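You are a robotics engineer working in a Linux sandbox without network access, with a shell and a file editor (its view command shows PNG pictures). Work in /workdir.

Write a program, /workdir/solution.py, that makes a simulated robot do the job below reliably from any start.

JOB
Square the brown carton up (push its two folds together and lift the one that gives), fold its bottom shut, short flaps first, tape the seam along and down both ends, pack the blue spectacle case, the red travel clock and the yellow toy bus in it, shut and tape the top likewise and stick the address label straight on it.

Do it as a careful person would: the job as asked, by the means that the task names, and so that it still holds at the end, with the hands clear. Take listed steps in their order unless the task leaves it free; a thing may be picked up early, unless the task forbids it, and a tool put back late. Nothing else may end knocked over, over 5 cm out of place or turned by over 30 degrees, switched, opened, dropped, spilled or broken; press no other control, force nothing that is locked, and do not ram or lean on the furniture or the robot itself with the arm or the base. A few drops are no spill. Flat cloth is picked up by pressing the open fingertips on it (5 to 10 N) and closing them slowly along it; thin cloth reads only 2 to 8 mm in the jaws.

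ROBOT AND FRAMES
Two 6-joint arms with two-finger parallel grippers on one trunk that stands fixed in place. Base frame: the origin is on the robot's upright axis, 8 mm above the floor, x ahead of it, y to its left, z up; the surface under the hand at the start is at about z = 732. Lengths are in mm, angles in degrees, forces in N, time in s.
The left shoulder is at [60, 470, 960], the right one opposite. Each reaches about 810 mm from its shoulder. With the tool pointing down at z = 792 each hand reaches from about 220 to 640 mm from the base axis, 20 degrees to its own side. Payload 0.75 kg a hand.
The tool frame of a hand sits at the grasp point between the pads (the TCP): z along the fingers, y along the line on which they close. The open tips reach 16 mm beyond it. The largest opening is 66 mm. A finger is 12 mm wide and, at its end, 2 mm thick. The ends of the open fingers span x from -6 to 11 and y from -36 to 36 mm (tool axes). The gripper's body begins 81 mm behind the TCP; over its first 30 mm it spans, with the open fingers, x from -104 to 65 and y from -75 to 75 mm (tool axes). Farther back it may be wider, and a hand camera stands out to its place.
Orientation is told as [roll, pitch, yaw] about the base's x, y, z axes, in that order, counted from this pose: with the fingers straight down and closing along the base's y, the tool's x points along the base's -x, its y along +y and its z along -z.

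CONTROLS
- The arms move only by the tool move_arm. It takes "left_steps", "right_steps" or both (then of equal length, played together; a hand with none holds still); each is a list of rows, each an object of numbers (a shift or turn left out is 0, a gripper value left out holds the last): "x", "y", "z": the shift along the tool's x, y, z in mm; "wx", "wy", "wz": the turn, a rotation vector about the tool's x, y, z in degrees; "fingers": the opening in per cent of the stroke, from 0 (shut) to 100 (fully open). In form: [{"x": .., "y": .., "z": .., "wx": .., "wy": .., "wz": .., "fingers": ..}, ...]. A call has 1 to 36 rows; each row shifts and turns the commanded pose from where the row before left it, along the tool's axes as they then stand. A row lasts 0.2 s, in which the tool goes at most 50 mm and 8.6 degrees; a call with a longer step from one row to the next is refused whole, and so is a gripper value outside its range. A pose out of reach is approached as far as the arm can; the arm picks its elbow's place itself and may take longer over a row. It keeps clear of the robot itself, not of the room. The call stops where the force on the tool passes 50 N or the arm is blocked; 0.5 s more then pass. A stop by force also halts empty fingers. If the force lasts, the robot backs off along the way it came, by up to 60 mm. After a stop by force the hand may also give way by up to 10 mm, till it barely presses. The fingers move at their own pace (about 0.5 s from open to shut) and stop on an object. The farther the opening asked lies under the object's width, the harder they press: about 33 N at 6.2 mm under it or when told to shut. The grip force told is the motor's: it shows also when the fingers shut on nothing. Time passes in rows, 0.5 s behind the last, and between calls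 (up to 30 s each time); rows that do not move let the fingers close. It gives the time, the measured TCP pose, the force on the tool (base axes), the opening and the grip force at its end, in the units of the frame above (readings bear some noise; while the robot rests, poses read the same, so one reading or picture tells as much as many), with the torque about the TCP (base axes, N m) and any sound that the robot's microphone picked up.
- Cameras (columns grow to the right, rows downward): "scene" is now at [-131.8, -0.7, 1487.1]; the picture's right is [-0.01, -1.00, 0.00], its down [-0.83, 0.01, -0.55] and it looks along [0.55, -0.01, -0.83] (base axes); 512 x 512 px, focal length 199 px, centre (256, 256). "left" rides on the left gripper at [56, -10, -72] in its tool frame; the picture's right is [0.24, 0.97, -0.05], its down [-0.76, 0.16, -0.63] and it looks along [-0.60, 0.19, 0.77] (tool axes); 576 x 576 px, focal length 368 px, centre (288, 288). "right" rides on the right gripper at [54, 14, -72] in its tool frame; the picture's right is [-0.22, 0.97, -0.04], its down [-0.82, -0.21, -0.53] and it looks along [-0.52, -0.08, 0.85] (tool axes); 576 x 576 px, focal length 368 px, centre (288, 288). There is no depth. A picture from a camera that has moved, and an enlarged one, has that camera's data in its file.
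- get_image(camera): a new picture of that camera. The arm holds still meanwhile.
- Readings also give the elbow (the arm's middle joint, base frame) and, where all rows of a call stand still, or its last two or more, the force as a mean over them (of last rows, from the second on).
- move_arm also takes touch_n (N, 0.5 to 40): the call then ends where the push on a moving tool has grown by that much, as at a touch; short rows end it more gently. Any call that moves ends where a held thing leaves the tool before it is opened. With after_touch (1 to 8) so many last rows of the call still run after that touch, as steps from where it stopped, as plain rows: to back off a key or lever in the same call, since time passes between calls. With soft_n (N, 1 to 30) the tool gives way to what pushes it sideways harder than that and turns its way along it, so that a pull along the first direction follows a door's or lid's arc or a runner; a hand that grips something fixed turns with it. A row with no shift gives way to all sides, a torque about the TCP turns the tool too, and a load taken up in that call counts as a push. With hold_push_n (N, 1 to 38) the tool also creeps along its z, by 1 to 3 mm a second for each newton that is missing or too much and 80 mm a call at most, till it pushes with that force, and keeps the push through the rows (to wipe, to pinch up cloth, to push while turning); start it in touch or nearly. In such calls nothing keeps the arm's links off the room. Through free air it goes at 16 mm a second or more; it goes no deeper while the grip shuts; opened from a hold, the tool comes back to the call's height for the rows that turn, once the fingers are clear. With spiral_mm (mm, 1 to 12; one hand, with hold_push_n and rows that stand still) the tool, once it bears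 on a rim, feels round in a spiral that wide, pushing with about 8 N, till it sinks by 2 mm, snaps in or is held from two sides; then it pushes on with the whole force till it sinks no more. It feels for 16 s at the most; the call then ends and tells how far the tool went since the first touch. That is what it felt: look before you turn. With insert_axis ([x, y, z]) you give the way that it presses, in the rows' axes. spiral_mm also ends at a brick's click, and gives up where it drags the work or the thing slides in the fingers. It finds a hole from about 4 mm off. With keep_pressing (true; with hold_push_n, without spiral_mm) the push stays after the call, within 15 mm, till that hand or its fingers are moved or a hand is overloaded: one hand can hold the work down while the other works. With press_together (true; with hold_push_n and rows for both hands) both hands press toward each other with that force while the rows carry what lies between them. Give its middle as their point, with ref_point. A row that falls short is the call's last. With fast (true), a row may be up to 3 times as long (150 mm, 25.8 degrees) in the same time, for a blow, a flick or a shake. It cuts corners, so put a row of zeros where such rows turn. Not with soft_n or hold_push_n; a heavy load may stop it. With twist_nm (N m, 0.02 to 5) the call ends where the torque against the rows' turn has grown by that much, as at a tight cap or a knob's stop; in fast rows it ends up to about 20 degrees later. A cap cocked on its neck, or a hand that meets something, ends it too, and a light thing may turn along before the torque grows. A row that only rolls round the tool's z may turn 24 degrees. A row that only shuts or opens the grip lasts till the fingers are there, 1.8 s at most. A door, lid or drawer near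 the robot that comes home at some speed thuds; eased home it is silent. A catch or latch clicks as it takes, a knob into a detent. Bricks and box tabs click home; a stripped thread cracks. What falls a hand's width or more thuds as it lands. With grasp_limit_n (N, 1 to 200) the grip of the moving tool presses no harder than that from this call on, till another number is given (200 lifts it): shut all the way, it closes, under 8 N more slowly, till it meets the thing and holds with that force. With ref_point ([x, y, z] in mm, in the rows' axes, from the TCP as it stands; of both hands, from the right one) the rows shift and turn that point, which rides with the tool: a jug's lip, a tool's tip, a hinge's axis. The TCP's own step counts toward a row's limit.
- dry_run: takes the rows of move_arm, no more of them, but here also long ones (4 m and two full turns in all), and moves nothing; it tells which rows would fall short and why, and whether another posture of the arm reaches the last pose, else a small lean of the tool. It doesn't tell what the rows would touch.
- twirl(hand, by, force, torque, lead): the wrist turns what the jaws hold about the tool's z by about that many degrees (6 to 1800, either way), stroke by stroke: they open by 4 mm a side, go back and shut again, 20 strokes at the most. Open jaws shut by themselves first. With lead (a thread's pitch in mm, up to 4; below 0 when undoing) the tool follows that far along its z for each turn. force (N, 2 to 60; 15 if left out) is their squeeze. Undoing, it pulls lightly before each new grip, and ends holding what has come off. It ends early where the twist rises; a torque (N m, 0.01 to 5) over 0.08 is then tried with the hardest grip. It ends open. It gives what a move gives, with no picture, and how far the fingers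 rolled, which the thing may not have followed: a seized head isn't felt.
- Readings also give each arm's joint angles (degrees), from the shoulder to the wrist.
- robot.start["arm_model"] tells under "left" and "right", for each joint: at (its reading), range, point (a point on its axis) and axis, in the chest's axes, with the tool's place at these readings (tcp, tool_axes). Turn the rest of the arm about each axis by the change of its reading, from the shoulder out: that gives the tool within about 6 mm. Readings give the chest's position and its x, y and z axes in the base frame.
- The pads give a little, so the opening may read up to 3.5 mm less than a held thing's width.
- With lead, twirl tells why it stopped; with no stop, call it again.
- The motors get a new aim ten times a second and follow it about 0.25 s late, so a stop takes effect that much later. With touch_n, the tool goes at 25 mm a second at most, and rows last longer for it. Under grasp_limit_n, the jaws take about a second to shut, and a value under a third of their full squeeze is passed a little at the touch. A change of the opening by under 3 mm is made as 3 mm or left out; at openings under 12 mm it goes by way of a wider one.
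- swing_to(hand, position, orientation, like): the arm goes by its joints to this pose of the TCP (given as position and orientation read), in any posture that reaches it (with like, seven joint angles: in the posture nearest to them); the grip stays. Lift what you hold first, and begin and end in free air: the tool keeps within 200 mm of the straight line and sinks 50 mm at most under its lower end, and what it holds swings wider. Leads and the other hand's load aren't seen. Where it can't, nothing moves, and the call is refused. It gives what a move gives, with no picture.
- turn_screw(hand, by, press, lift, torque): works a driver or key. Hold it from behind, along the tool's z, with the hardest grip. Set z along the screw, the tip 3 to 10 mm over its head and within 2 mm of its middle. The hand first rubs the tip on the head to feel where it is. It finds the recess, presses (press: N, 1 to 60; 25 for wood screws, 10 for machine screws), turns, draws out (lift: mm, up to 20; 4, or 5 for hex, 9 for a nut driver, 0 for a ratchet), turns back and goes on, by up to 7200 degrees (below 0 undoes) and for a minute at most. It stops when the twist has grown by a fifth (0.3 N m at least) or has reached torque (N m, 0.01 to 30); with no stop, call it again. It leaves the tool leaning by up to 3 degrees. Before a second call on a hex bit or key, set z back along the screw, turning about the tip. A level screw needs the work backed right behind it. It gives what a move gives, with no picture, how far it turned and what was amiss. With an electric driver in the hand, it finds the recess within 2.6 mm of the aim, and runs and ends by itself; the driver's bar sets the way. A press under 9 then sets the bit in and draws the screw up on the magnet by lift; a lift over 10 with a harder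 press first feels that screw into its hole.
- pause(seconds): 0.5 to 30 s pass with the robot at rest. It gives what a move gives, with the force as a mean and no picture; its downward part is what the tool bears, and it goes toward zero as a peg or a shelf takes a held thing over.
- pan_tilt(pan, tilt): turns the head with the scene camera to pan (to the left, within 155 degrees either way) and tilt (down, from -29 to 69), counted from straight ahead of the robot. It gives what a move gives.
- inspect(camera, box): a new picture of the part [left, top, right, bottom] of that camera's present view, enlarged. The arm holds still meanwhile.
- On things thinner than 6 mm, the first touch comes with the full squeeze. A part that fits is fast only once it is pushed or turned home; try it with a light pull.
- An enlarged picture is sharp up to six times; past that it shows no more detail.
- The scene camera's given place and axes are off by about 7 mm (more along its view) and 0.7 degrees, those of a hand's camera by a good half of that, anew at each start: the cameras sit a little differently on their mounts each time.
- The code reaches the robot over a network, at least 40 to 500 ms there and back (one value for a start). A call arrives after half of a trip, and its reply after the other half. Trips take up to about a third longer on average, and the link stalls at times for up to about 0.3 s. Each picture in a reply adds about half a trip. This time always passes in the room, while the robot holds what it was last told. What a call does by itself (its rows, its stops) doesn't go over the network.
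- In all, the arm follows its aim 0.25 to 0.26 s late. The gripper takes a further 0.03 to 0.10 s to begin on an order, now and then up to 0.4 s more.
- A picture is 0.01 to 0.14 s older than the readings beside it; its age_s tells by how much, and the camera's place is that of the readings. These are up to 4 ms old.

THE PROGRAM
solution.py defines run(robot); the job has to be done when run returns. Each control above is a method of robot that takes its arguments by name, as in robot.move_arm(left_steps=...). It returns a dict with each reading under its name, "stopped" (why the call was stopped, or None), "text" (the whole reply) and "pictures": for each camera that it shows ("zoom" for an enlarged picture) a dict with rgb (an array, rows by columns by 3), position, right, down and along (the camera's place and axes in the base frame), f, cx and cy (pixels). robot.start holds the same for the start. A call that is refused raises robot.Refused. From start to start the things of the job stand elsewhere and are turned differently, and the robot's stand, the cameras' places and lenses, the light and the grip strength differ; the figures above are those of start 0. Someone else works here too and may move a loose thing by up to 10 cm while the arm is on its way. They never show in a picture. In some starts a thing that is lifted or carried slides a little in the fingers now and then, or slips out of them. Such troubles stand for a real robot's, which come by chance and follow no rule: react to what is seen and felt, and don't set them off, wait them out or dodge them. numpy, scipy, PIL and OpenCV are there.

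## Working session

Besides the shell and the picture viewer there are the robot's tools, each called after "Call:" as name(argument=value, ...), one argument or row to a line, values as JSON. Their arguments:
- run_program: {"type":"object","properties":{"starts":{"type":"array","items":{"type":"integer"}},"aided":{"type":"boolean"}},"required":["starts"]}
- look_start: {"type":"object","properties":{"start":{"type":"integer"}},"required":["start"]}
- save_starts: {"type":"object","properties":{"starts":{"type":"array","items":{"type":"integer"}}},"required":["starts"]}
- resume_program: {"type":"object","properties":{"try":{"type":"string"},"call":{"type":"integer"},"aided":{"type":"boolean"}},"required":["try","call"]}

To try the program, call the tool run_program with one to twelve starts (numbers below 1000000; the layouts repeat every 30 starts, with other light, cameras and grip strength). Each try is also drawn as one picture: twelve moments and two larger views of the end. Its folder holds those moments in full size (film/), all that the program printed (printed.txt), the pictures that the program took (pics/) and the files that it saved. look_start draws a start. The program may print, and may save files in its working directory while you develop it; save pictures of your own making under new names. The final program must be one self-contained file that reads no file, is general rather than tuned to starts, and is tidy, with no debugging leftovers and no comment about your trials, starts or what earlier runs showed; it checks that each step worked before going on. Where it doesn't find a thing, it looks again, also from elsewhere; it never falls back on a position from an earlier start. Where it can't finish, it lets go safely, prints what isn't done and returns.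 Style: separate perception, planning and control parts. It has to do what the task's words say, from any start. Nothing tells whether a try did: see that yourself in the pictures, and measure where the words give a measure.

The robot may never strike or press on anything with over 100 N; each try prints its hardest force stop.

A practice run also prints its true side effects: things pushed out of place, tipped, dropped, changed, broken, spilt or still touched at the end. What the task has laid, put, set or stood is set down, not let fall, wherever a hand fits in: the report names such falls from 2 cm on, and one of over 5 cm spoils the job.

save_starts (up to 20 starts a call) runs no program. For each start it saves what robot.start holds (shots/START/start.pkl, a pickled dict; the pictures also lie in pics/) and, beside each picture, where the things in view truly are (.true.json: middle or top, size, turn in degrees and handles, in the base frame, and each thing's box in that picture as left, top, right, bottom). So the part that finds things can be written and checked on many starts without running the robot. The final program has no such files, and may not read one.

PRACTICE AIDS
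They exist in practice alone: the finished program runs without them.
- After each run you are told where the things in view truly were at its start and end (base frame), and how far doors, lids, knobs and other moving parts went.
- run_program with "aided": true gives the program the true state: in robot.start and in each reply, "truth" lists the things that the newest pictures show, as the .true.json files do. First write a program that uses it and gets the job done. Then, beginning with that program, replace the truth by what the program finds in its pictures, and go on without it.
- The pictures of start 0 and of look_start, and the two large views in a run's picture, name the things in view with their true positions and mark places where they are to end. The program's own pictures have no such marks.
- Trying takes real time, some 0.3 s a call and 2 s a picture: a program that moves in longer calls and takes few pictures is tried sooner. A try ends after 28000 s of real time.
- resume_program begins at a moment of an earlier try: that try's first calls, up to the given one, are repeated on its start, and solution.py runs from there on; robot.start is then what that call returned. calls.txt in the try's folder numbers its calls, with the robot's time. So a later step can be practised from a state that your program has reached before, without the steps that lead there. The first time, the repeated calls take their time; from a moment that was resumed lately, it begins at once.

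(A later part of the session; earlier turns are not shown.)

```bash
cd /workdir; cat src/q_job.py src/r_job.py src/y_main.py src/z_dev.py
```

```text
class Folding(Squaring):
    """Standing the tube up, and bending its flaps."""

    def look_over(self, guess, **latitude):
        """Find the carton with both hands out of the way."""
        self.scene.carton = guess
        self.park(*SIDES)
        return self.find_carton(guess, **latitude)

    @persistent
    def stand_up(self):
        """Lift the tube by a bottom flap and stand it on its head."""
        def slacks(site, boxes):
            yield plan_squeeze(site._replace(corner=90.0), boxes, 180).slack
            yield from closing_slacks(scene, site._replace(corner=90.0), boxes)
            yield plan_lift_by_flap(carton, site.base, boxes).slack

        scene, carton = self.scene, self.look_over(self.scene.carton)
        if not carton.lying:
            return
        site = self.clear_site([carton._replace(base=base, lying=False) for base in sites(scene.table)], slacks)
        near, grasp, lifted, above, down = plan_lift_by_flap(carton, site.base, scene.boxes()).option
        self.travel('right', near, 50)
        self.check_unmoved(self.find_carton(carton).tube, carton.tube)
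        self.rig.move(step=10, right=grasp)
        self.grasp('right', Carton, Load.held_by(down, [site.box], CARTON_WEIGHT), BOARD)
        self.rig.move(step=15, right=lifted)
        self.check_hold('right')
        self.travel('right', above)
        self.set_down('right', down, 21)
        self.release('right', 40)
        self.withdraw('right', 60)
        self.look_over(site, shear=20, bend=15)

    def squeeze(self, holds, force=0.0, off=0.0, step=14):
        if not self.rig.move(step=step, turn=5, **{side: [hold.goal(side, force, off) for hold in holds] for side in SIDES}):
            raise Mishap('the hands were stopped at the carton')

    def carry(self, site):
        """Take the standing carton between both hands and set it down on a site."""
        carton = self.scene.carton
        first, *between, last = plan_carrying(carton, site, self.scene.boxes()).option
        for side in SIDES:
            self.travel(side, *first.raised(40).goal(side, off=18)[:2])
        self.check_unmoved(self.find_carton(carton, shear=0).base, carton.base)
        self.squeeze([first], off=18)
        self.squeeze([first], step=6)
        self.squeeze([first, first.raised(15)], SQUEEZE, step=5)
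        self.squeeze(between, SQUEEZE)
        for height in range(15, -12, -5):
            self.squeeze([last.raised(height)], SQUEEZE, step=6)
            if max(arm.shortfall[2] for arm in self.arms.values()) < -3:
                break
        self.scene.carton = site
        self.squeeze([last.raised(height + 3)], step=6)
        self.squeeze([last, last.raised(60)], off=18)
        self.look_over(site, bend=0 if site.shut else 15)

    def bring_to_site(self, options, needs):
        """Have the carton stand at the first of some options at which needs(scene, carton, boxes) are met."""
        def slacks(site, boxes):
            if site is not carton:
                yield plan_squeeze(site, boxes, 0).slack
            yield from needs(self.scene, site, boxes)
            if site is not carton:
                yield 2 * plan_carrying(carton, site, boxes).slack

        carton = self.scene.carton
        site = self.clear_site(options, slacks)
        if site is not carton:
            self.carry(site)

    def settle(self, needs):
        """The carton, after it has been carried elsewhere if some needs are not met where it stands."""
        for _ in range(4):
            carton = self.scene.carton
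            if least(functools.partial(needs, self.scene, boxes=self.scene.boxes()))(carton) > 0:
                return carton
            self.bring_to_site([carton] + [carton._replace(base=base) for base in sites(self.scene.table)], needs)
        raise Trouble('the carton does not come to where it can be worked on')

    def bend_flaps(self, planner, needs, rests, pinches=None):
        """Carry out a stroke of both hands, whose last two goals lead away again; gives the angles of the flaps.

        `rests` tells at what angles it should leave which flaps."""
        carton = self.settle(needs)
        ways = planner(carton, self.scene.boxes()).option
        if not ways:
            raise Trouble('the flaps are out of reach')
        self.travel_both({side: way[0].pose for side, way in ways.items()}, 0)
        self.check_unmoved(self.find_carton(carton, shear=0).base, carton.base)
        if self.rig.move(step=9, rest=2, **{side: way[:-2] for side, way in ways.items()}) and pinches:
            self.rig.grip(**pinches)
            self.rig.grip(left=WIDEST, right=WIDEST)
        self.rig.move(step=12, **{side: way[-2:] for side, way in ways.items()})
        flaps = vec(*[rests.get(k, angle) for k, angle in enumerate(carton.flaps)])
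        return self.look_over(carton._replace(flaps=flaps, corner=89.0), bend=45).flaps[list(rests)]

    @persistent
    def fold_short_flaps(self):
        """Pinch each flap far past square, so that it stays down. Inside the packed carton the case limits that."""
        pinches = {'left': 19, 'right': 28 if self.scene.carton.under else 19}
        angles = self.bend_flaps(plan_short_flaps, closing_slacks, {LEFT: 90, RIGHT: 90}, pinches)
        if np.maximum(90 - angles, 0).sum() > 11:
            raise Mishap('the short flaps do not stay down')

    @persistent
    def fold_long_flaps(self):
        if self.bend_flaps(plan_long_flaps, closing_slacks, {FRONT: 48, BACK: 48}).min() < 36:
            raise Mishap('the long flaps do not stay in')

    @persistent
    def spread_flaps(self):
        if self.bend_flaps(plan_spreading, filling_slacks, {FRONT: SPREAD, BACK: SPREAD}).max() > SPREAD + 11:
            raise Mishap('the long flaps do not stay apart')

    @persistent
    def turn_over(self):
        if not self.look_over(self.scene.carton).under:
            self.bring_to_site([Carton.standing(base, 90.0) for base in sites(self.scene.table)], filling_slacks)


class Taping(Folding):
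    """Taping the seam with the gun in the right hand, while the left holds the carton."""

    gun_home = None     # where the gun lay when it was taken
    gun_grasps = ()     # the tool's pose in the gun's frame: as last seen, and as it was at first

    def take_gun(self, grasp):
        gun = self.scene.things[GUN]
        self.travel('right', (gun.pose @ grasp).shifted(70 * UP), 54)
        self.check_unmoved(self.find(GUN).pose, gun.pose)
        self.rig.move(step=8, right=gun.pose @ grasp)
        self.grasp('right', GUN, gun_load(grasp), 26)
        self.gun_home, self.gun_grasps = self.gun_home or gun, [grasp, grasp]
        self.shift({'right': 100 * UP}, step=20)
        self.check_hold('right')

    def lay_gun(self, place):
        """Put the gun down; False if the hand cannot get there."""
        grasp = best_of(self.gun_grasps, lambda grasp: 3 * gun_slack(self.scene, place, grasp)).option
        if grasp:
            self.travel('right', (place @ grasp).shifted(50 * UP))
            self.set_down('right', place @ grasp, 11)
            self.release('right', 54)
            self.scene.things[GUN] = self.scene.things[GUN]._replace(pose=place)
            self.withdraw('right', 70)
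        return bool(grasp)

    def move_gun(self, place):
        grasp = place and plan_gun_grasp(self.scene, [self.scene.things[GUN].pose, place], (20, 10, 0, 30, -10)).option
        if not grasp:
            raise Trouble('the tape gun is out of reach')
        self.take_gun(grasp)
        self.lay_gun(place)

    @persistent
    def wield_gun(self):
        """Hold the gun upright beside the carton and see how it sits in the jaws."""
        arm = self.arms['right']
        if 'right' not in self.held:
            self.park('right')
            grasp = plan_gun_grasp(self.scene, [self.find(GUN).pose], GUN_LEANS).option
            if not grasp:
                self.move_gun(plan_gun_rest(self.scene).option)
                raise Mishap('the tape gun had to be laid ready')
            self.take_gun(grasp)
        grasp = self.gun_grasps[0]
        self.travel('right', BESIDE_RIGHT_END.goal(self.scene.carton, grasp).pose)
        gun = self.from_elsewhere(lambda: self.scene.look_at_gun(arm.pose @ grasp.inverse()))
        if not gun:
            raise Trouble('the tape gun is not to be seen in the hand')
        self.gun_grasps[0] = grasp = gun.inverse() @ arm.pose
        arm.load = gun_load(grasp)
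        if taping_slack(self.scene.carton, self.scene.boxes(), grasp) <= 0:
            self.put_gun_down()
            raise Mishap('the tape gun has turned in the jaws')

    def put_gun_down(self):
        if 'right' in self.held and not self.lay_gun(self.gun_home.pose):
            rest = plan_gun_rest(self.scene).option
            if not (rest and self.lay_gun(rest)):
                raise Trouble('there is no place for the tape gun')

    @persistent
    def put_gun_back(self):
        self.put_gun_down()
        self.park('right')
        gun, home = self.find(GUN), self.gun_home
        if norm(gun.middle - home.middle) > 20 or gun.pose.gap(home.pose)[1] > 10:
            self.move_gun(home.pose)
            raise Mishap('the tape gun was not at its place')
        self.gun_home = None

    def hold_down(self, planner):
        """Press on the long flaps with the left hand till they lie flat."""
        above, down = planner(self.scene.carton, self.scene.boxes()).option
        self.travel('left', above.pose, above.width)
        for more in (0, 6, 12):
            self.rig.move(step=8, rest=1, left=down._replace(push=down.push - more * UP))
            if abs(self.arms['left'].shortfall[2]) < 6:
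                return
        raise Mishap('the long flaps do not lie flat')

    def roll_along(self, stretches):
        """Press the roller along each stretch; go over it again, and harder, if no tape is heard to come off."""
        carton, grasp = self.scene.carton, self.gun_grasps[0]
        for stretch in stretches:
            for force, tracks in ((6, stretch), (8, stretch[-2:])):
                self.rig.heard.clear()
                rolled = self.rig.move(step=8, turn=3, right=[track.goal(carton, grasp, force) for track in tracks])
                self.check_hold('right')
                if not rolled or norm(self.arms['right'].shortfall) > 22:
                    raise Mishap('the roller has left its way')
                if 'rip' in self.rig.heard:
                    break

    @persistent
    def tape_seam(self):
        if least(functools.partial(closing_slacks, self.scene, boxes=self.scene.boxes()))(self.scene.carton) <= 0:
            self.put_gun_down()
        carton = self.settle(closing_slacks)
        self.wield_gun()
        self.travel('left', *plan_seam_hold(carton, self.scene.boxes()).option[0][:2])
        self.check_unmoved(self.find_carton(carton, ['left'], shear=0).base, carton.base)
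        self.scene.carton, grasp = carton, self.gun_grasps[0]
        self.hold_down(plan_seam_hold)
        self.rig.move(step=12, right=[UP_AND_OVER[0][0].goal(carton, grasp, off=off) for off in (25, 5)])
        self.roll_along(UP_AND_OVER)
        self.scene.carton = carton = carton._replace(flaps=np.full(4, 90.0))
        self.shift({'left': 30 * UP}, step=10)
        self.hold_down(plan_side_hold)
        self.roll_along(ON_AND_DOWN)
        self.rig.move(step=10, right=[track.goal(carton, grasp) for track in AWAY])
        self.shift({'left': 30 * UP}, step=10)
        self.park('left')
        self.wield_gun()
        self.find_carton(carton, ['left'])
        if not self.scene.seam_is_taped():
            raise Mishap('the tape has gaps')


class Packing(Taping):
    """Putting the items in, and the label on."""

    @persistent
    def pack_item(self, kind):
        scene = self.scene
        if self.scene.is_packed(kind):
            scene.taken.add(kind)
            return
        self.settle(filling_slacks)
        plan = plan_packing(scene, self.find(kind))
        if not plan:
            self.put_aside(kind)
            raise Mishap(f'the {kind.name} had to be laid ready')
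        thing, lean = plan.option
        grasp = item_grasp(thing, lean)
        self.pick_up(thing, grasp)
        for _ in range(3):
            planned = scene.carton
            if packing_slack(planned, scene.fixtures(), thing, lean) <= 0:
                self.put_down(thing, thing.pose, grasp)
                raise Mishap('the carton has been moved out of reach')
            self.travel('left', (packed_pose(planned, thing, lean) @ grasp).shifted(195 * UP))
            if self.find_carton(planned, shear=0).base.gap(planned.base)[0] < 10 and not self.stood_back:
                break
        tool = packed_pose(planned, thing, lean) @ grasp
        self.rig.move(step=12, left=tool.shifted(30 * UP))
        self.check_hold('left')
        self.set_down('left', tool, 16)
        self.release('left', min(self.arms['left'].width + 11, WIDEST))
        self.rig.move(step=10, left=[tool @ upright(0, 0, -35, 0), tool.shifted(190 * UP)])
        self.look_over(planned)
        if not scene.is_packed(kind):
            raise Mishap(f'the {kind.name} is not in the carton')
        scene.taken.add(kind)

    def pack(self):
        for kind in ITEMS:
            self.pack_item(kind)

    def wipe(self, carton, axes, places, height=0.0):
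        """Lead the right fingertips along the label, pressing on it unless they are to be above it."""
        push = NO_PUSH if height else -7 * UP
        spots = [carton.rim.at(LABEL_PLACE + (x, 0, height)) for x in places]
        self.rig.move(step=8, right=[Goal(tip_pose(spot, axes), 36, push) for spot in spots])

    @persistent
    def take_label(self):
        self.look_over(self.scene.carton)
        self.find(LABEL)
        carton = self.settle(labelling_slacks)
        near, before, pinch, *lifted = plan_label(self.scene, carton, self.scene.boxes()).option[0]
        self.travel('left', near, 30)
        self.rig.move(step=6, left=[before, pinch])
        self.rig.grip(left=0)
        self.rig.move(step=6, left=lifted)

    def stick_label(self):
        carton, boxes = self.scene.carton, self.scene.boxes()
        above, *arc = plan_label(self.scene, carton, boxes).option[1]
        axes = plan_wiping(carton, boxes).option
        self.arms['left'].load = Load([Box(upright(0, 0, 0, 0), vec(-45, -30, 0), vec(45, 30, 115))], 0.0, TIP, TIP)
        self.travel('left', above)
        self.arms['left'].load = NO_LOAD
        self.rig.move(step=5, left=arc)
        self.travel('right', tip_pose(carton.rim.at(LABEL_PLACE + (25, 0, 50)), axes), 36)
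        self.wipe(carton, axes, [0], 8)
        self.wipe(carton, axes, (0, 48, -15))
        self.rig.grip(left=9)
        self.rig.move(step=6, left=[arc[-1].shifted(carton.base.R @ shift) for shift in ((-30, 0, 4), (-50, 0, 20), (-70, 0, 70))])
        self.wipe(carton, axes, (-52, 52, 0))
        self.wipe(carton, axes, [0], 60)
        carton = self.look_over(carton)
        self.scene.look_at_label(carton.rim @ Pose(LABEL_PLACE, np.eye(3)))


class Job(Packing):
    """The steps of the job in their order."""

    def shut_bottom(self):
        self.fold_short_flaps()
        self.fold_long_flaps()

    shut_top = shut_bottom

    def tape_bottom(self):
        self.tape_seam()
        self.put_gun_back()

    tape_top = tape_bottom

    STEPS = [(name, '') for name in 'get_ready square_up stand_up shut_bottom tape_bottom turn_over spread_flaps pack '
                                    'shut_top tape_top take_label stick_label'.split()]


# ------------------------------------------------------------------ development harness
import pickle, json, base64, time, sys, zlib
from PIL import Image
LOG=open('log.txt','w',buffering=1)
def f1(v): return np.round(np.asarray(v, float), 1).tolist()
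def f0(v): return np.round(np.asarray(v, float)).astype(int).tolist()
_print=print
def log(*a): _print(*a,file=LOG)
def print(*a): log('PRINT',*a); _print(*a)
def plain(o):
    return pickle.dumps(o)
class Spy:
    def __init__(s,robot,n=0):
        s.r=robot; s.n=n; s.start=robot.start; s.Refused=robot.Refused; s.T={}; s.t=robot.start.get('clock',0); s.fresh={}
    def __getattr__(s,name):
        def call(**k):
            try: r=getattr(s.r,name)(**k)
            except s.Refused as e:
                s.n+=1; log(f'#{s.n} REFUSED',name,e); raise
            s.n+=1; s.t=r.get('clock',s.t)
            t=r.get('truth') or []
            if r.get('pictures'):
                s.fresh={x['name']:x for x in (t['things'] if isinstance(t,dict) else t)}; s.T.update(s.fresh)
            extra=[l for l in r['text'].split('\n') if 'reach' in l or 'heard' in l]
            if r['stopped'] or extra: log(f'#{s.n} !!',name,(r['stopped'] or '')[:150],[e[:170] for e in extra])
            return r
        return call
def short(n): return ''.join(w[0] for w in n.split()[2:])
def truth_line(T):
    c=T.get('brown carton',{})
    return ' '.join(f"{short(n)}={t['now']:.0f}" for n,t in sorted(T.items()) if 'now' in t and abs(t['now'])>1.5)+f" {c.get('centre','')} {c.get('yaw','')} {c.get('tilt','')}"
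def save_pic(rig,p,tag):
    name=f'p{rig.robot.n:03d}_{tag}'
    Image.fromarray(p.rgb).save(name+'.png')
    pickle.dump(dict(cam=tuple(p.camera),f=p.focal,c=p.centre,hidden=np.packbits(p.hidden) if getattr(p,'hidden',None) is not None else None,truth=rig.robot.fresh,table=rig.calibration.table,errors=rig.calibration.errors,
        arms={h:(a.q_read,a.width) for h,a in rig.arms.items()}),open(name+'.pkl','wb'))
_raw,_view,_move=Rig.raw_view,Rig.view,Rig.move
def _raw2(s,*a):
    p=_raw(s,*a)
    if sys._getframe(1).f_code.co_name!='view': save_pic(s,p,'raw')
    return p
def _view2(s,*a):
    p=_view(s,*a); f=sys._getframe(1); tag=f.f_code.co_name.strip('<>_'); save_pic(s,p,tag); log(f'#{s.robot.n} t={s.robot.t:.0f} view {tag}<{f.f_back.f_code.co_name}',truth_line(s.robot.fresh)); return p
def _move2(s,*a,**k):
    ok=_move(s,*a,**k); f=sys._getframe(1)
    if f.f_code.co_name in ('grip','shift'): f=f.f_back
    if f.f_code.co_name!='travel' or max(norm(x.shortfall) for h,x in s.arms.items() if h in k)>8:
        log(f'#{s.robot.n} {f.f_code.co_name}',*[f"{h[0].upper()} {f0(x.tip)} sf{f0(x.shortfall)} F{f0(x.force)} w{x.width:.0f}".replace(', ',',') for h,x in s.arms.items() if h in k])
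    return ok
_view2.__name__='view'
Rig.raw_view,Rig.view,Rig.move=_raw2,_view2,_move2

class _P(pickle.Pickler):
    def persistent_id(s,o):
        if isinstance(o,Spy): return 'robot'
        if isinstance(o,Kind) or (isinstance(o,type) and globals().get(o.__name__) is o): return next(k for k,v in globals().items() if v is o)
class _U(pickle.Unpickler):
    def persistent_load(s,k): return s.spy if k=='robot' else globals()[k]
def checkpoint(job,name):
    job.rig.wide_view.rgb=job.rig.wide_view.rgb[:,:1]*0
    with open(f'cp_{name}.pkl','wb') as f: _P(f).dump((job.rig.robot.n,job.__dict__))
    log(f'== {name} done #{job.rig.robot.n} t={job.rig.robot.t:.0f}')
_look=Scene.look_at_carton; _quality=Edges.quality
def _quality2(s,l):
    r=_quality(s,l); s.last=r; Edges.last=r; return r
def _look2(s,*a,**k):
    c=_look(s,*a,**k); pickle.dump([[tuple(x.base),*x[1:]] for x in (a[0],c or a[0])]+[k],open(f'p{s.view.__self__.robot.n:03d}.fit','wb'))
    log('  carton q=%.2f len=%.0f'%Edges.last,*((f0(c.panels()[0].corners().mean(0)),'yaw %.1f corner %.1f'%(c.base.yaw,c.corner),f0(c.flaps)) if c else ('NONE',))); return c
Scene.look_at_carton=_look2; Edges.quality=_quality2
def run(robot):
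    import io, traceback
    spy=Spy(robot); job=Job(spy)
    if STATE:
        u=_U(io.BytesIO(zlib.decompress(base64.b64decode(STATE)))); u.spy=spy; spy.n,d=u.load(); job.__dict__.update(d)
    for name in DEV_STEPS:
        try: (getattr(job,name) if hasattr(job,name) else lambda: globals()[name](job))()
        except Exception as e:
            log(traceback.format_exc()); print('FAILED',name,f'#{spy.n}',repr(e)[:150]); break
        checkpoint(job,name)
```

```bash
cd /workdir; cat dev/l.sh; cat build.py; cat dev/sim.py; cat dev/stubs.py; cat dev/lib.py dev/cp.py dev/upd.py dev/fitshow.py
```

```text
#!/bin/bash
# l.sh RUNGLOB [from-checkpoint]
for d in /workdir/runs/$1; do echo "## $(basename $d)"; if [ -n "$2" ] && grep -q "== $2 done" $d/log.txt; then sed -n "/== $2 done/,\$p" $d/log.txt; else cat $d/log.txt; fi | grep -v '^    \|^Traceback' | sed 's/view look_at_carton<_look2/view/; s/\.0\([],  ]\)/\1/g; s/, /,/g' | cut -c1-200; done
"""build.py final | build.py step,step,... [RUN CHECKPOINT] [extra.py]"""
import sys,glob,zlib,base64,re
a=sys.argv[1:]; extra=''.join(open(x).read() for x in a if x.endswith('.py')); a=[x for x in a if not x.endswith('.py')]
s=''.join(open(f).read() for f in sorted(glob.glob('/workdir/src/[a-y]_*.py')))
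if a[0]!='final':
    st=''
    if len(a)>1:
        d=glob.glob(f'/workdir/runs/{a[1]}')[0]; st=base64.b64encode(zlib.compress(open(f'{d}/cp_{a[2]}.pkl','rb').read())).decode()
        print(d,re.findall(f'== {a[2]} done (#\\d+)',open(d+'/log.txt').read()))
    s+=open('/workdir/src/z_dev.py').read()+extra+f'\nSTATE={st!r}\n'
    if ':' in a[0]:
        lo,hi=a[0].split(':'); s+=f'_N=[n for n,_ in Job.STEPS]\nDEV_STEPS=_N[_N.index({lo!r}) if {lo!r} else 0:_N.index({hi!r})+1 if {hi!r} else None]\n'
    else: s+=f'DEV_STEPS={a[0].split(",")!r}\n'
open('/workdir/solution.py','w').write(s.rstrip()+'\n'); compile(s,'solution.py','exec')
"""kinematic dry run on the true layouts: sim.py STEPS STARTS [-v]"""
import sys,time,traceback,types; sys.path.insert(0,'/workdir/dev')
import lib
from lib import *
DB=pickle.load(open('/workdir/dev/db.pkl','rb')); V='-v' in sys.argv
SAID=[]
lib.log=print if V else (lambda *a:SAID.append(' '.join(map(str,a))) if a[0] in os.environ.get('SAY','').split() else None); lib.truth_line=lambda T:''; lib.print=lib.log
Kinematics.lead=lambda s,*a:np.zeros(6)
class Fake:
    class Refused(Exception): pass
    def __init__(s,st):
        s.start=pickle.load(open(f'/workdir/shots/{st}/start.pkl','rb')); s.fresh={}; s.rows=0; s.notes=[]; s.z=DB[st]['z']
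        s.q={h:six(s.start[h+'_joint angles']) for h in SIDES}; s.p={h:Kinematics(h).forward(s.q[h]) for h in SIDES}; s.w=dict.fromkeys(SIDES,66.); s.start=s.rep()
    def rep(s):
        r=dict(s.start); r['pictures']=dict.fromkeys(('zoom','scene'),s.start['pictures']['scene']); r['stopped']=None; r['text']='heard: rip\nheard: snap'
        for h in SIDES:
            p=Kinematics(h).forward(s.q[h]); p=p.shifted(UP*max(0,s.z-p.at(TIP)[2]))
            r[h+'_position']=list(p.p); r[h+'_orientation']=list(Rotation.from_matrix(p.R@TOOL_DOWN).as_euler('xyz',degrees=True)); r[h+'_joint angles']=np.insert(s.q[h],2,0); r[h+'_gripper_width']=s.w[h]
        return r
    def where(s): return '>'.join(f.name for f in traceback.extract_stack() if '_all' in f.filename and f.name not in ('move','attempts'))
    def put(s,h,p,near,jump):
        K=Kinematics(h); q=K.inverse(p,near); s.p[h]=p
        if K.margin(q)<-3: s.notes.append(f'REACH {h} {s.where()}'); lib.log('reach',f0(q))
        elif jump and np.abs(q-s.q[h]).max()>35: s.notes.append(f'JUMP {h} {s.where()}')
        s.q[h]=q
    def swing_to(s,hand,position,orientation,like): s.put(hand,Pose(vec(*position),R_from_rpy(orientation)),six(like),False); return s.rep()
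    def move_arm(s,**k):
        n=max(len(k.get(h+'_steps',[])) for h in SIDES); s.rows+=n+4
        for i in range(n):
            hs=[h for h in SIDES if h+'_steps' in k]
            for h in hs:
                r=k[h+'_steps'][i]; s.put(h,s.p[h]@Pose(vec(*[r.get(a,0) for a in 'xyz']),from_rotvec([r.get('w'+a,0) for a in 'xyz'])),s.q[h],True)
                if 'fingers' in r: s.w[h]=r['fingers']*.66
            if s.job.scene.feeder and i%2==(n-1)%2:
                for h in hs:
                    o=Kinematics(OTHER[h]); qo=s.q[OTHER[h]]; g=Room(h,s.job.scene.fixtures()+hand_boxes(o.forward(qo))[:4]+o.links(qo),s.w[h]).gaps(s.q[h])
                    if g.min()<2 and not (g.argmin()==2 and 'take_label' in s.where()): s.notes.append(f"HIT {h} {'leaflet feeder label plate rail motor bracket camera upper fore'.split()[g.argmin()]} {s.where()}")
        return s.rep()
    def inspect(s,**k): return {'pictures':s.rep()['pictures']}
    get_image=inspect
    def __getattr__(s,n): return lambda **k:s.rep()
lib._move=Rig.move
for a in sys.argv[3:]:
    if a.endswith('.py'): exec(open(a).read(),vars(lib))
def make(st):
    job=Job(Fake(st)); job.rig.robot.job=job; d=DB[st]; sc=job.scene; z=d['z']
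    def survey():
        for n,v in d.items():
            if n.isupper(): k=getattr(lib,n); sc.things[k]=Thing(k,upright(v[0],v[1],z,v[2]),vec(v[3],v[3],v[4]),0)
        sc.feeder=Box(sc.things[LABEL].pose, vec(-36, -60, 0), vec(86, 60, FEEDER_HEIGHT)); sc.carton=Carton.flat(upright(*d['carton'][:2],z,d['carton'][2]))
    def look(guess,**k): sc.carton=guess; return guess
    sc.survey=survey; sc.look_for=lambda k,*a,**kw:sc.things[k]; sc.look_at_carton=look
    c=job.rig.calibration; c.table=z; c.see_fingers=lambda *a:True; c.solve=lambda:None
    job.rig.turn_head(0,0); survey()
    exec(open('/workdir/dev/stubs.py').read(),{**vars(lib),'job':job,'sc':sc})
    return job
def one(st):
    SAID.clear(); job=make(st); t=time.time(); names=sys.argv[1].split(','); out=''
    if ':' in names[0]:
        N=[n for n,_ in Job.STEPS]; lo,hi=names[0].split(':'); names=N[N.index(lo) if lo else 0:N.index(hi)+1 if hi else None]
    if names[0]!='get_ready': [job.rig.swing(h,PARKED[h]) for h in SIDES]
    for n in names:
        try: (getattr(job,n) if hasattr(job,n) else lambda:getattr(lib,n)(job))(); lib.log('==',n,f0(job.scene.carton.base.p[:2]),round(job.scene.carton.base.yaw))
        except Trouble as e: out=f'TROUBLE {e} @'+'>'.join(f.name for f in traceback.extract_tb(e.__traceback__)[1:] if f.name!='attempts'); break
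    c=job.scene.carton.base
    return f'{st} {time.time()-t:.0f}s sim{job.rig.robot.rows*.2:.0f} {f0([*c.p[:2],c.yaw])} {" ".join(SAID)} {out} '+'; '.join(dict.fromkeys(job.rig.robot.notes))
if __name__=='__main__':
    import multiprocessing as mp
    S=range(30) if sys.argv[2]=='all' else eval(sys.argv[2]+',')
    for r in (map(one,S) if V else mp.Pool(2).imap(one,S)): print(r,flush=True)
job.check_hold=lambda *a:True
sc.look_at_gun=lambda g:g
sc.seam_is_taped=lambda:True
sc.look_at_label=lambda g:Thing(LABEL,g,np.ones(3),1)
def _mk():
    done=set(); rel=job.release
    def release(side,w):
        if side=='left' and sc.carton.box.distance(job.arms['left'].tip)<0: done.add(job.held[side][0])
        rel(side,w)
    job.release=release; sc.is_packed=lambda k:k in done
_mk()
"""exec the src modules into the importing namespace"""
import glob, sys, pickle, json, os
_src=''.join(open(f).read() for f in sorted(glob.glob('/workdir/src/[a-y]_*.py')))
open('/workdir/tmp/_all.py','w').write(_src)
exec(compile(_src,'/workdir/tmp/_all.py','exec'))
from PIL import Image
np.set_printoptions(precision=2,suppress=True,linewidth=200)
def R_from_rpy(rpy): return Rotation.from_euler('xyz', rpy, degrees=True).as_matrix() @ TOOL_DOWN
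def six(q7): return np.array(q7, float)[[0, 1, 3, 4, 5, 6]]
def f1(v): return np.round(np.asarray(v, float), 1).tolist()
def montage(ims,cols,path='/workdir/tmp/m.png'):
    h=max(i.shape[0] for i in ims); w=max(i.shape[1] for i in ims); rows=-(-len(ims)//cols)
    m=np.zeros((rows*h,cols*w,3),np.uint8)
    for k,i in enumerate(ims):
        if i.ndim==2: i=np.dstack([i]*3)
        m[k//cols*h:k//cols*h+i.shape[0],k%cols*w:k%cols*w+i.shape[1]]=i
    Image.fromarray(m).save(path)
def load_pic(path,errors=None):
    d=pickle.load(open(path[:-4]+'.pkl','rb')); p=Picture(np.array(Image.open(path[:-4]+'.png')),Pose(*d['cam']),d['f'],d['c'])
    if errors is not None: p=p.corrected(errors)
    p.hidden=np.zeros((512,512),bool) if d['hidden'] is None else np.unpackbits(d['hidden']).reshape(512,512)>0; p.d=d
    return p
def f0(v): return np.round(np.asarray(v, float)).astype(int).tolist()
def crop(p,c,half,n=400,im=None):
    u=p.project(c); h=half*p.scale(vec(*c)); M=np.array([[n/2/h,0,n/2-u[0]*n/2/h],[0,n/2/h,n/2-u[1]*n/2/h]]); return cv2.warpAffine(p.rgb if im is None else im,M,(n,n),flags=cv2.INTER_CUBIC)
def layout(s):
    from maps import tr
    T=tr(s%30)
    for f in glob.glob(f'/workdir/runs/047_start{s%30}/p00[6-9]*.pkl'): T.update(pickle.load(open(f,'rb'))['truth'])
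    return T
def errors47(s): return np.array(eval([l for l in open(f'/workdir/runs/047_start{s}/log.txt') if l.startswith('[')][-1]))
def draw(im,p,lines,col=(0,255,0),k=1):
    for a,b in zip(p.project(lines.points-lines.along*.3),p.project(lines.points+lines.along*.3)): cv2.line(im,tuple(np.round(((a+.5)*k-.5)*8).astype(int)),tuple(np.round(((b+.5)*k-.5)*8).astype(int)),col,1,cv2.LINE_AA,3)
import sys; sys.path.insert(0,'/workdir/dev')
import lib
from lib import *
class _U(pickle.Unpickler):
    def persistent_load(s,k): return None if k=='robot' else getattr(lib,k)
def load_job(run,name):
    n,d=_U(open(glob.glob(f'/workdir/runs/{run}/cp_{name}.pkl')[0],'rb')).load(); j=Job.__new__(Job); j.__dict__.update(d); return j
"""update db.pkl from real get_ready checkpoints"""
from cp import *
DB=pickle.load(open('db.pkl','rb'))
for f in sorted(glob.glob('/workdir/runs/*/cp_get_ready.pkl')):
    run=f.split('/')[-2]; st=int(run.split('start')[1])%30
    if DB[st].get('real') or int(run[:3])<50: continue
    sc=load_job(run,'get_ready').scene; d=DB[st]; d['real']=run; d['z']=sc.table
    for n in [n for n in d if n.isupper()]:
        t=sc.things[getattr(lib,n)]; d[n]=[*t.pose.p[:2],t.pose.yaw,t.stretch[0],t.stretch[2]]
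    d['carton']=[*sc.carton.base.p[:2],sc.carton.base.yaw]
pickle.dump(DB,open('db.pkl','wb')); print('real',[s for s in DB if DB[s].get('real')])
"""fitshow.py picture... : overlay of the carton fit, coloured by score"""
import sys; sys.path.insert(0,'/workdir/dev')
from lib import *
def load_fit(f):
    g,c,k=pickle.load(open(re.sub(r'_[a-z_]+\.png$','.fit',f),'rb')); return Carton(Pose(*g[0]),*g[1:]),Carton(Pose(*c[0]),*c[1:]),k
def overlay(p,e,c,K=1.5):
    l=c.lines(p); v,_=e.read(l,1); im=cv2.resize(p.rgb,None,fx=K,fy=K,interpolation=cv2.INTER_CUBIC)
    for m,col in ((v>.25,(0,255,0)),((v<=.25)&(v>.05),(255,255,0)),(v<=.05,(0,80,255))): draw(im,p,l.where(m),col,K)
    return im
if __name__=='__main__':
    ims=[]
    for f in sys.argv[1:]:
        p=load_pic(f); g,c,k=load_fit(f); e=Edges(p,g.middle); a=dict(reach=42,turn=16,shear=10,bend=0); a.update(k)
        c=match_carton(e,g,**a); print(f[-30:],e.quality(c.lines(p)),f0(c.base.p),f1([c.base.yaw,c.corner]),f0(c.flaps))
        ims.append(overlay(p,e,c))
    montage(ims,2)
```

```bash
cd /workdir; bash dev/l.sh '056_start7' get_ready
```

```text
## 056_start7
== get_ready done #61 t=100
#62 t=100 view  [450,-135,742] -83 0
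  carton q=0.35 len=3677 [455,-133,741] yaw -81.8 corner 2 [0,0,0,0]
room [0,0,0]
#65 t=116 view bw=178 lw=2 [450,-135,742] -83 0
  carton q=0.35 len=3572 [455,-133,741] yaw -81.8 corner 2 [0,0,0,0]
#66 open_folds L [437,-15,744] sf[1,-1,-2] F[-6,8,7] w66 R [492,-388,747] sf[-1,1,-1] F[0,0,0] w66
#67 open_folds L [441,-21,744] sf[-2,-5,-2] F[-7,9,7] w66 R [491,-380,747] sf[-1,2,0] F[0,-2,0] w66
#68 press_folds L [441,-21,744] sf[-2,-3,-2] F[0,6,1] w66 R [491,-379,746] sf[0,-1,0] F[2,-5,0] w66
#69 press_folds L [442,-22,745] sf[-3,-3,-3] F[-1,11,2] w66 R [487,-374,802] sf[1,7,-1] F[1,-9,-1] w66
#70 press_folds L [442,-22,745] sf[-3,-2,-3] F[0,12,1] w66 R [488,-374,802] sf[1,7,-1] F[1,-14,0] w66
#71 press_folds L [442,-27,750] sf[-3,2,-8] F[0,11,2] w66 R [487,-369,802] sf[1,3,-2] F[1,-16,1] w66
#72 press_folds L [445,-20,751] sf[-6,-4,-9] F[-3,14,10] w66 R [492,-345,866] sf[-12,34,-3] F[2,-19,5] w66
#73 !! move_arm stopped in row 8 (right hand): the arm was blocked (hand on something outside); the commanded pose is now the measured one []
#73 press_folds L [459,-8,752] sf[0,0,0] F[0,1,1] w66 R [496,-330,881] sf[0,0,0] F[2,0,0] w66
#74 !! move_arm stopped in row 11 (right hand): the arm was blocked (hand on something outside); the commanded pose is now the measured one []
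#74 press_folds L [464,-6,753] sf[0,0,0] F[0,1,1] w66 R [494,-327,881] sf[0,0,0] F[0,0,0] w66
#75 overbend L [428,83,895] sf[-4,1,-12] F[2,-1,0] w66
#76 press_folds R [445,-145,835] sf[11,1,6] F[-1,-2,1] w66
#77 overbend R [473,-254,961] sf[-1,1,-10] F[0,-1,-1] w66
#78 t=149 view bw=178 lw=2 [468,-90,742] -83 0
#79 t=149 view bw=178 lw=2 [468,-90,742] -83 0
  carton q=0.16 len=4280 NONE
#84 t=174 view  [468,-90,742] -83 0
#85 t=174 view  [468,-90,742] -83 0
  carton q=0.23 len=3873 [726,-16,741] yaw -77.6 corner 95 [0,0,0,0]
== square_up done #85 t=174
#86 t=174 view  [468,-90,742] -83 0
#87 t=174 view  [468,-90,742] -83 0
  carton q=0.23 len=4314 [944,31,741] yaw -80.1 corner 91.5 [0,0,0,0]
  File "solution.py",line 2602,in run
  File "solution.py",line 1854,in attempts
  File "solution.py",line 2210,in stand_up
  File "solution.py",line 2046,in clear_site
  File "solution.py",line 1199,in choose_place
<run_path>.Trouble: there is no room to work on the table

PRINT FAILED stand_up #87 Trouble('there is no room to work on the table')
```

```bash
cd /workdir; ls runs/056_start7 runs/056_start7/film runs/056_start7/pics | head -120; sed -n '60,90p' runs/056_start7/calls.txt | cut -c1-150
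```

```text
runs/056_start7:
calls.txt
cp_get_ready.pkl
cp_square_up.pkl
film
film.png
log.txt
p006_genexpr.pkl
p006_genexpr.png
p007_genexpr.pkl
p007_genexpr.png
p008_genexpr.pkl
p008_genexpr.png
p011_raw.pkl
p011_raw.png
p014_raw.pkl
p014_raw.png
p017_raw.pkl
p017_raw.png
p020_raw.pkl
p020_raw.png
p023_raw.pkl
p023_raw.png
p026_raw.pkl
p026_raw.png
p059_genexpr.pkl
p059_genexpr.png
p060_genexpr.pkl
p060_genexpr.png
p061_genexpr.pkl
p061_genexpr.png
p062.fit
p062_look_at_carton.pkl
p062_look_at_carton.png
p065.fit
p065_look_at_carton.pkl
p065_look_at_carton.png
p078_look_at_carton.pkl
p078_look_at_carton.png
p079.fit
p079_look_at_carton.pkl
p079_look_at_carton.png
p084_look_at_carton.pkl
p084_look_at_carton.png
p085.fit
p085_look_at_carton.pkl
p085_look_at_carton.png
p086_look_at_carton.pkl
p086_look_at_carton.png
p087.fit
p087_look_at_carton.pkl
p087_look_at_carton.png
pics
printed.txt
solution.py

runs/056_start7/film:
00_0s.png
01_7s.png
02_30s.png
03_42s.png
04_52s.png
05_67s.png
06_86s.png
07_100s.png
08_116s.png
09_131s.png
10_168s.png
11_190s.png

runs/056_start7/pics:
000_left.json
000_left.png
000_right.json
000_right.png
000_scene.json
000_scene.png
006_scene.json
006_scene.png
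007_zoom.json
007_zoom.png
008_zoom.json
008_zoom.png
009_zoom.json
009_zoom.png
013_zoom.json
013_zoom.png
017_zoom.json
017_zoom.png
021_zoom.json
021_zoom.png
025_zoom.json
025_zoom.png
029_zoom.json
029_zoom.png
032_zoom.json
032_zoom.png
074_zoom.json
074_zoom.png
075_zoom.json
075_zoom.png
076_zoom.json
076_zoom.png
077_zoom.json
077_zoom.png
082_zoom.json
082_zoom.png
099_zoom.json
099_zoom.png
100_zoom.json
100_zoom.png
106_zoom.json
106_zoom.png
107_zoom.json
107_zoom.png
108_zoom.json
108_zoom.png
110_zoom.json
110_zoom.png
60 101.0 s inspect
61 101.6 s inspect
62 106.1 s inspect
63 110.9 s move_arm
64 116.0 s move_arm
65 116.2 s inspect
66 119.1 s move_arm
67 120.6 s move_arm
68 122.4 s move_arm
69 125.3 s move_arm
70 126.7 s move_arm
71 128.1 s move_arm
72 131.4 s move_arm
73 133.8 s move_arm
74 136.6 s move_arm
75 138.9 s move_arm
76 144.0 s move_arm
77 149.0 s move_arm
78 149.2 s inspect
79 151.6 s inspect
80 167.7 s move_arm
81 168.7 s swing_to
82 172.6 s move_arm
83 173.7 s swing_to
84 173.9 s inspect
85 176.4 s inspect
86 188.1 s inspect
87 189.7 s inspect
```

```bash
cd /workdir; bash dev/l.sh '056_start14' get_ready; bash dev/l.sh '056_start17' get_ready | head -90
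```

```text
## 056_start14
== get_ready done #59 t=89
#60 t=89 view  [376,-65,737] -77 0
  carton q=0.33 len=3747 [376,-71,736] yaw -78 corner 2 [0,0,0,0]
room [0,0,0]
#63 t=103 view bw=178 lw=2 [376,-65,737] -77 0
  carton q=0.33 len=3538 [376,-71,736] yaw -77.9 corner 2 [0,0,0,0]
#64 open_folds L [350,45,738] sf[1,-1,-1] F[-3,6,7] w66 R [429,-323,741] sf[1,0,0] F[-3,0,1] w66
#65 open_folds L [351,44,737] sf[2,-10,-1] F[-14,23,22] w65 R [427,-313,739] sf[1,0,1] F[-2,0,1] w66
#66 press_folds L [353,38,738] sf[0,-2,-2] F[-2,4,0] w66 R [428,-313,740] sf[0,-2,1] F[0,-4,0] w66
#67 press_folds L [352,39,737] sf[1,-3,-1] F[-3,9,0] w66 R [426,-307,794] sf[-1,4,1] F[2,-10,-1] w66
#68 press_folds L [351,37,738] sf[2,-1,-2] F[-4,10,-1] w66 R [425,-302,795] sf[0,-1,-1] F[2,-9,-1] w66
#69 press_folds L [351,37,738] sf[2,-1,-2] F[-1,5,0] w66 R [412,-244,859] sf[1,-3,-2] F[0,-5,3] w66
#70 !! move_arm stopped in row 6 (left hand): the force on the tool passed its limit at 50 N (the readings are from after the stop); the commanded pose is now the mea []
#70 press_folds L [363,15,737] sf[0,0,0] F[-2,2,4] w66 R [418,-278,855] sf[0,0,0] F[0,-3,0] w66
#71 press_folds L [378,-52,741] sf[-6,-1,-4] F[-3,10,1] w66 R [415,-265,876] sf[2,0,0] F[1,-6,10] w66
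#72 !! move_arm  ['heard: thud']
#72 overbend L [349,54,888] sf[0,1,-11] F[3,-2,-1] w66
#73 press_folds R [385,-166,831] sf[11,-4,3] F[-2,-2,2] w66
#74 overbend R [421,-274,956] sf[-1,-5,-11] F[0,-1,-1] w66
#75 t=131 view bw=141 lw=39 [353,-15,737] -68 0
#76 t=131 view bw=141 lw=39 [353,-15,737] -68 0
  carton q=0.35 len=3445 [353,-21,736] yaw -69 corner 39.5 [0,0,0,0]
PRINT Once more,since the carton does not stay square.
#77 t=131 view bw=141 lw=39 [353,-15,737] -68 0
  carton q=0.33 len=3404 [352,-21,736] yaw -68.8 corner 39.5 [0,0,0,0]
room [0,0,0] bus
#78 t=131 view look_for<<lambda> bw=141 lw=39 [353,-15,737] -68 0
#79 travel L [354,109,815] sf[-3,6,-12] F[0,-1,0] w0
#81 drag L [306,171,794] sf[1,-1,-1] F[0,0,-1] w0
#82 drag L [308,171,873] sf[-1,-2,0] F[-1,0,-2] w0
PRINT Once more,since the toy bus had to be pulled nearer.
#83 t=159 view look_for<<lambda> bw=141 lw=39 [353,-16,737] -68 0
#85 t=163 view look_for<<lambda> bw=141 lw=39 [353,-16,737] -68 0
#86 t=163 view look_for<<lambda> bw=141 lw=39 [353,-16,737] -68 0
PRINT Once more,since a thing is not where it was.
#87 t=163 view look_for<<lambda> bw=141 lw=39 [353,-16,737] -68 0
  File "solution.py",line 2602,in run
  File "solution.py",line 1854,in attempts
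  File "solution.py",line 2179,in square_up
  File "solution.py",line 2129,in make_room
  File "solution.py",line 1854,in attempts
  File "solution.py",line 2037,in put_aside
  File "solution.py",line 2027,in pull_nearer
<run_path>.Trouble: the toy bus is out of reach

PRINT FAILED square_up #87 Trouble('the toy bus is out of reach')
## 056_start17
== get_ready done #57 t=93
#58 t=93 view  [393,-90,751] -99 0
  carton q=0.35 len=3408 [392,-92,754] yaw -99 corner 2 [0,0,0,0]
room [0,0,0] case
#59 t=93 view look_for<<lambda>  [393,-90,751] -99 0
#61 t=105 view look_for<<lambda> bw=178 lw=2 [393,-90,751] -99 0
#62 pick_up L [423,103,764] sf[1,1,-1] F[1,0,1] w66
#63 grasp L [423,103,764] sf[1,1,-1] F[-1,1,3] w54
#64 pick_up L [423,103,816] sf[1,2,-3] F[-1,0,-2] w54
#66 set_down L [406,326,772] sf[-1,-1,0] F[0,0,0] w54
#67 set_down L [407,326,767] sf[-2,-1,0] F[0,0,1] w54
#68 set_down L [407,326,764] sf[-2,-1,-2] F[-1,1,4] w54
#69 release L [407,326,764] sf[-2,-1,-1] F[0,2,8] w54
#70 release L [407,326,764] sf[-2,-1,-1] F[0,0,0] w66
#71 withdraw L [406,326,823] sf[-1,-1,-1] F[0,0,-1] w66
#72 t=122 view look_for<<lambda> lw=2 [393,-90,751] -99 0
#73 t=122 view lw=2 [393,-90,751] -99 0
  carton q=0.35 len=3408 [392,-92,754] yaw -99 corner 2 [0,0,0,0]
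room [0,0,0]
#76 t=131 view bw=178 lw=2 [393,-90,751] -99 0
  carton q=0.34 len=3408 [392,-92,754] yaw -99 corner 2 [0,0,0,0]
#77 open_folds L [411,23,755] sf[-1,0,-1] F[-1,2,0] w66 R [352,-347,760] sf[-1,1,0] F[0,0,1] w66
#78 open_folds L [410,17,754] sf[-2,-3,0] F[-2,4,3] w66 R [352,-340,758] sf[1,3,1] F[-3,-3,1] w66
#79 press_folds L [410,17,755] sf[-1,-1,0] F[2,3,1] w66 R [352,-340,758] sf[1,1,1] F[-1,-5,0] w66
#80 press_folds L [411,18,754] sf[-2,-2,0] F[4,9,2] w66 R [356,-334,813] sf[-1,8,0] F[-3,-14,0] w66
#81 press_folds L [410,17,754] sf[-1,-1,0] F[4,9,3] w66 R [358,-325,817] sf[-3,-1,-3] F[-2,-12,2] w66
#82 press_folds L [410,17,754] sf[-1,-1,0] F[3,4,2] w66 R [364,-265,878] sf[0,-4,-3] F[-1,-4,1] w66
#83 press_folds L [401,-70,755] sf[-6,-3,0] F[0,7,2] w66 R [360,-283,895] sf[1,-4,-1] F[-1,-3,5] w66
#84 press_folds L [401,-71,755] sf[-6,-3,0] F[0,7,3] w66 R [359,-284,895] sf[1,-3,-1] F[2,-1,14] w66
#85 overbend L [412,36,898] sf[-1,-1,-2] F[1,-1,-1] w66
#86 press_folds R [373,-194,856] sf[3,2,-3] F[-4,-5,16] w65
#87 overbend R [358,-302,962] sf[0,1,1] F[-1,-1,0] w66
#88 t=161 view bw=99 lw=81 rw=81 [384,-183,751] -98 0
  carton q=0.35 len=3897 [381,-184,754] yaw -98.7 corner 80.6 [0,0,0,0]
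== square_up done #88 t=161
#91 t=172 view bw=99 rw=81 [384,-183,751] -98 0
  carton q=0.35 len=3910 [381,-184,754] yaw -98.7 corner 80.6 [0,0,0,0]
site [400,-125,-40]
#94 t=184 view bw=99 lw=81 rw=81 [384,-183,751] -98 0
  carton q=0.32 len=2032 [383,-184,754] yaw -98.2 corner 80.6 [0,0,0,0]
#95 stand_up R [302,-195,902] sf[0,0,-1] F[-1,-2,0] w50
#96 grasp R [303,-195,905] sf[-2,0,-3] F[-1,-3,4] w4
#97 stand_up R [302,-196,1029] sf[-1,1,-1] F[-1,-1,-3] w3
#99 set_down R [454,-79,973] sf[1,1,-3] F[3,6,0] w3
#100 set_down R [454,-78,970] sf[0,0,-5] F[3,5,0] w3
#101 release R [454,-78,969] sf[0,0,-4] F[2,2,-1] w3
#102 release R [453,-79,971] sf[2,1,-6] F[-1,-1,-1] w40
#103 withdraw R [456,-79,1026] sf[-1,1,-1] F[1,3,1] w40
#105 t=210 view  [343,-157,871] -40 90
  carton q=0.32 len=3904 [341,-157,873] yaw -40.5 corner 74.8 [-2,-2,-2,0]
== stand_up done #105 t=210
#108 t=221 view bbf=-3 bw=104 lw=76 rw=76 [343,-157,871] -40 90
  carton q=0.31 len=3231 [341,-157,873] yaw -40.5 corner 74.8 [-2,-2,-2,0]
#109 bend_flaps L [331,-56,917] sf[5,3,-1] F[0,-1,4] w66 R [475,-174,921] sf[-3,5,-4] F[4,1,4] w66
#110 bend_flaps L [331,-53,914] sf[5,0,2] F[-5,5,5] w24 R [477,-178,920] sf[-5,9,-3] F[4,-2,2] w24
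#111 bend_flaps L [330,-52,910] sf[6,-1,6] F[-2,2,1] w65 R [477,-178,919] sf[-6,9,-2] F[4,-1,4] w65
#112 bend_flaps L [328,-45,878] sf[0,-1,6] F[3,-6,0] w66 R [476,-175,886] sf[5,-1,-1] F[-4,1,3] w66
#115 t=247 view rbf=81 [356,-154,871] -60 90
  carton q=0.32 len=3489 [354,-156,873] yaw -59.9 corner 86.8 [0,82,-4,61]
PRINT Once more,since the short flaps do not stay down.
site [400,-125,-40]
#118 t=258 view bbf=-4 bw=93 lbf=65 lw=87 rbf=81 rw=87 [356,-154,871] -60 90
  carton q=0.31 len=2932 [355,-156,873] yaw -59.7 corner 86.8 [0,82,-4,61]
#119 squeeze L [350,-13,860] sf[3,2,0] F[0,-1,1] w66 R [483,-237,863] sf[1,1,-3] F[1,0,0] w0
#120 squeeze L [359,-28,862] sf[3,2,-1] F[-2,1,0] w66 R [475,-221,863] sf[-1,0,-2] F[3,0,-1] w0
#121 squeeze L [360,-33,881] sf[1,6,-6] F[-6,10,0] w66 R [474,-223,875] sf[0,3,0] F[6,-9,-3] w0
#122 squeeze L [315,-58,898] sf[0,5,-8] F[-6,5,-2] w66 R [485,-201,892] sf[1,4,-1] F[6,-5,-2] w0
#123 squeeze L [312,-56,877] sf[2,3,-1] F[-5,5,1] w66 R [484,-198,876] sf[2,1,0] F[4,-5,0] w0
#124 squeeze L [312,-56,873] sf[2,3,-2] F[-5,4,1] w66 R [484,-197,872] sf[2,0,-1] F[5,-5,0] w0
#125 squeeze L [312,-56,867] sf[2,3,-2] F[-6,4,1] w66 R [484,-197,866] sf[2,0,-1] F[5,-5,0] w0
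#126 squeeze L [312,-56,864] sf[2,3,-3] F[-5,4,2] w66 R [484,-197,863] sf[2,0,-3] F[4,-5,1] w0
#127 squeeze L [312,-56,858] sf[2,3,-2] F[-5,3,1] w66 R [485,-197,862] sf[1,-1,-6] F[4,-5,4] w0
#128 squeeze L [312,-56,852] sf[2,3,-2] F[-6,4,1] w66 R [485,-196,857] sf[1,-1,-7] F[6,-6,4] w0
#129 squeeze L [312,-54,855] sf[2,1,-1] F[1,-2,-2] w66 R [485,-196,857] sf[1,-1,-3] F[-2,1,-1] w0
#130 squeeze L [299,-42,921] sf[1,0,-1] F[0,0,-1] w66 R [499,-210,924] sf[0,1,-3] F[0,0,-2] w0
#133 t=287 view  [352,-180,871] -38 90
  carton q=0.32 len=3637 [350,-181,873] yaw -38 corner 86.4 [-1,82,-3,69]
#136 t=298 view bbf=-4 bw=93 lbf=65 lw=87 rbf=81 rw=87 [352,-180,871] -38 90
  carton q=0.30 len=2942 [350,-181,873] yaw -37.8 corner 86.4 [-1,82,-3,69]
#137 bend_flaps L [329,-68,916] sf[2,0,0] F[-1,1,3] w66 R [472,-180,922] sf[-1,2,-5] F[3,1,1] w66
#138 bend_flaps L [324,-67,912] sf[6,-1,5] F[-4,5,1] w23 R [478,-186,921] sf[-7,8,-4] F[7,0,2] w21
#139 bend_flaps L [326,-68,911] sf[5,0,5] F[-1,2,1] w66 R [472,-179,921] sf[-1,2,-4] F[3,0,1] w66
#140 bend_flaps L [324,-60,880] sf[-2,-1,4] F[3,-5,2] w66 R [474,-182,882] sf[6,-3,3] F[-5,0,-1] w66
#143 t=319 view rbf=81 rw=87 [368,-185,871] -54 90
  carton q=0.32 len=3422 [368,-186,873] yaw -54.2 corner 86.2 [-2,82,-2,78]
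PRINT Once more,since the short flaps do not stay down.
site [400,-125,-40]
#146 t=331 view bbf=-4 bw=93 lbf=73 lw=87 rbf=81 rw=87 [368,-185,871] -54 90
  carton q=0.32 len=2760 [368,-186,873] yaw -54.2 corner 86.2 [-2,82,-2,78]
```

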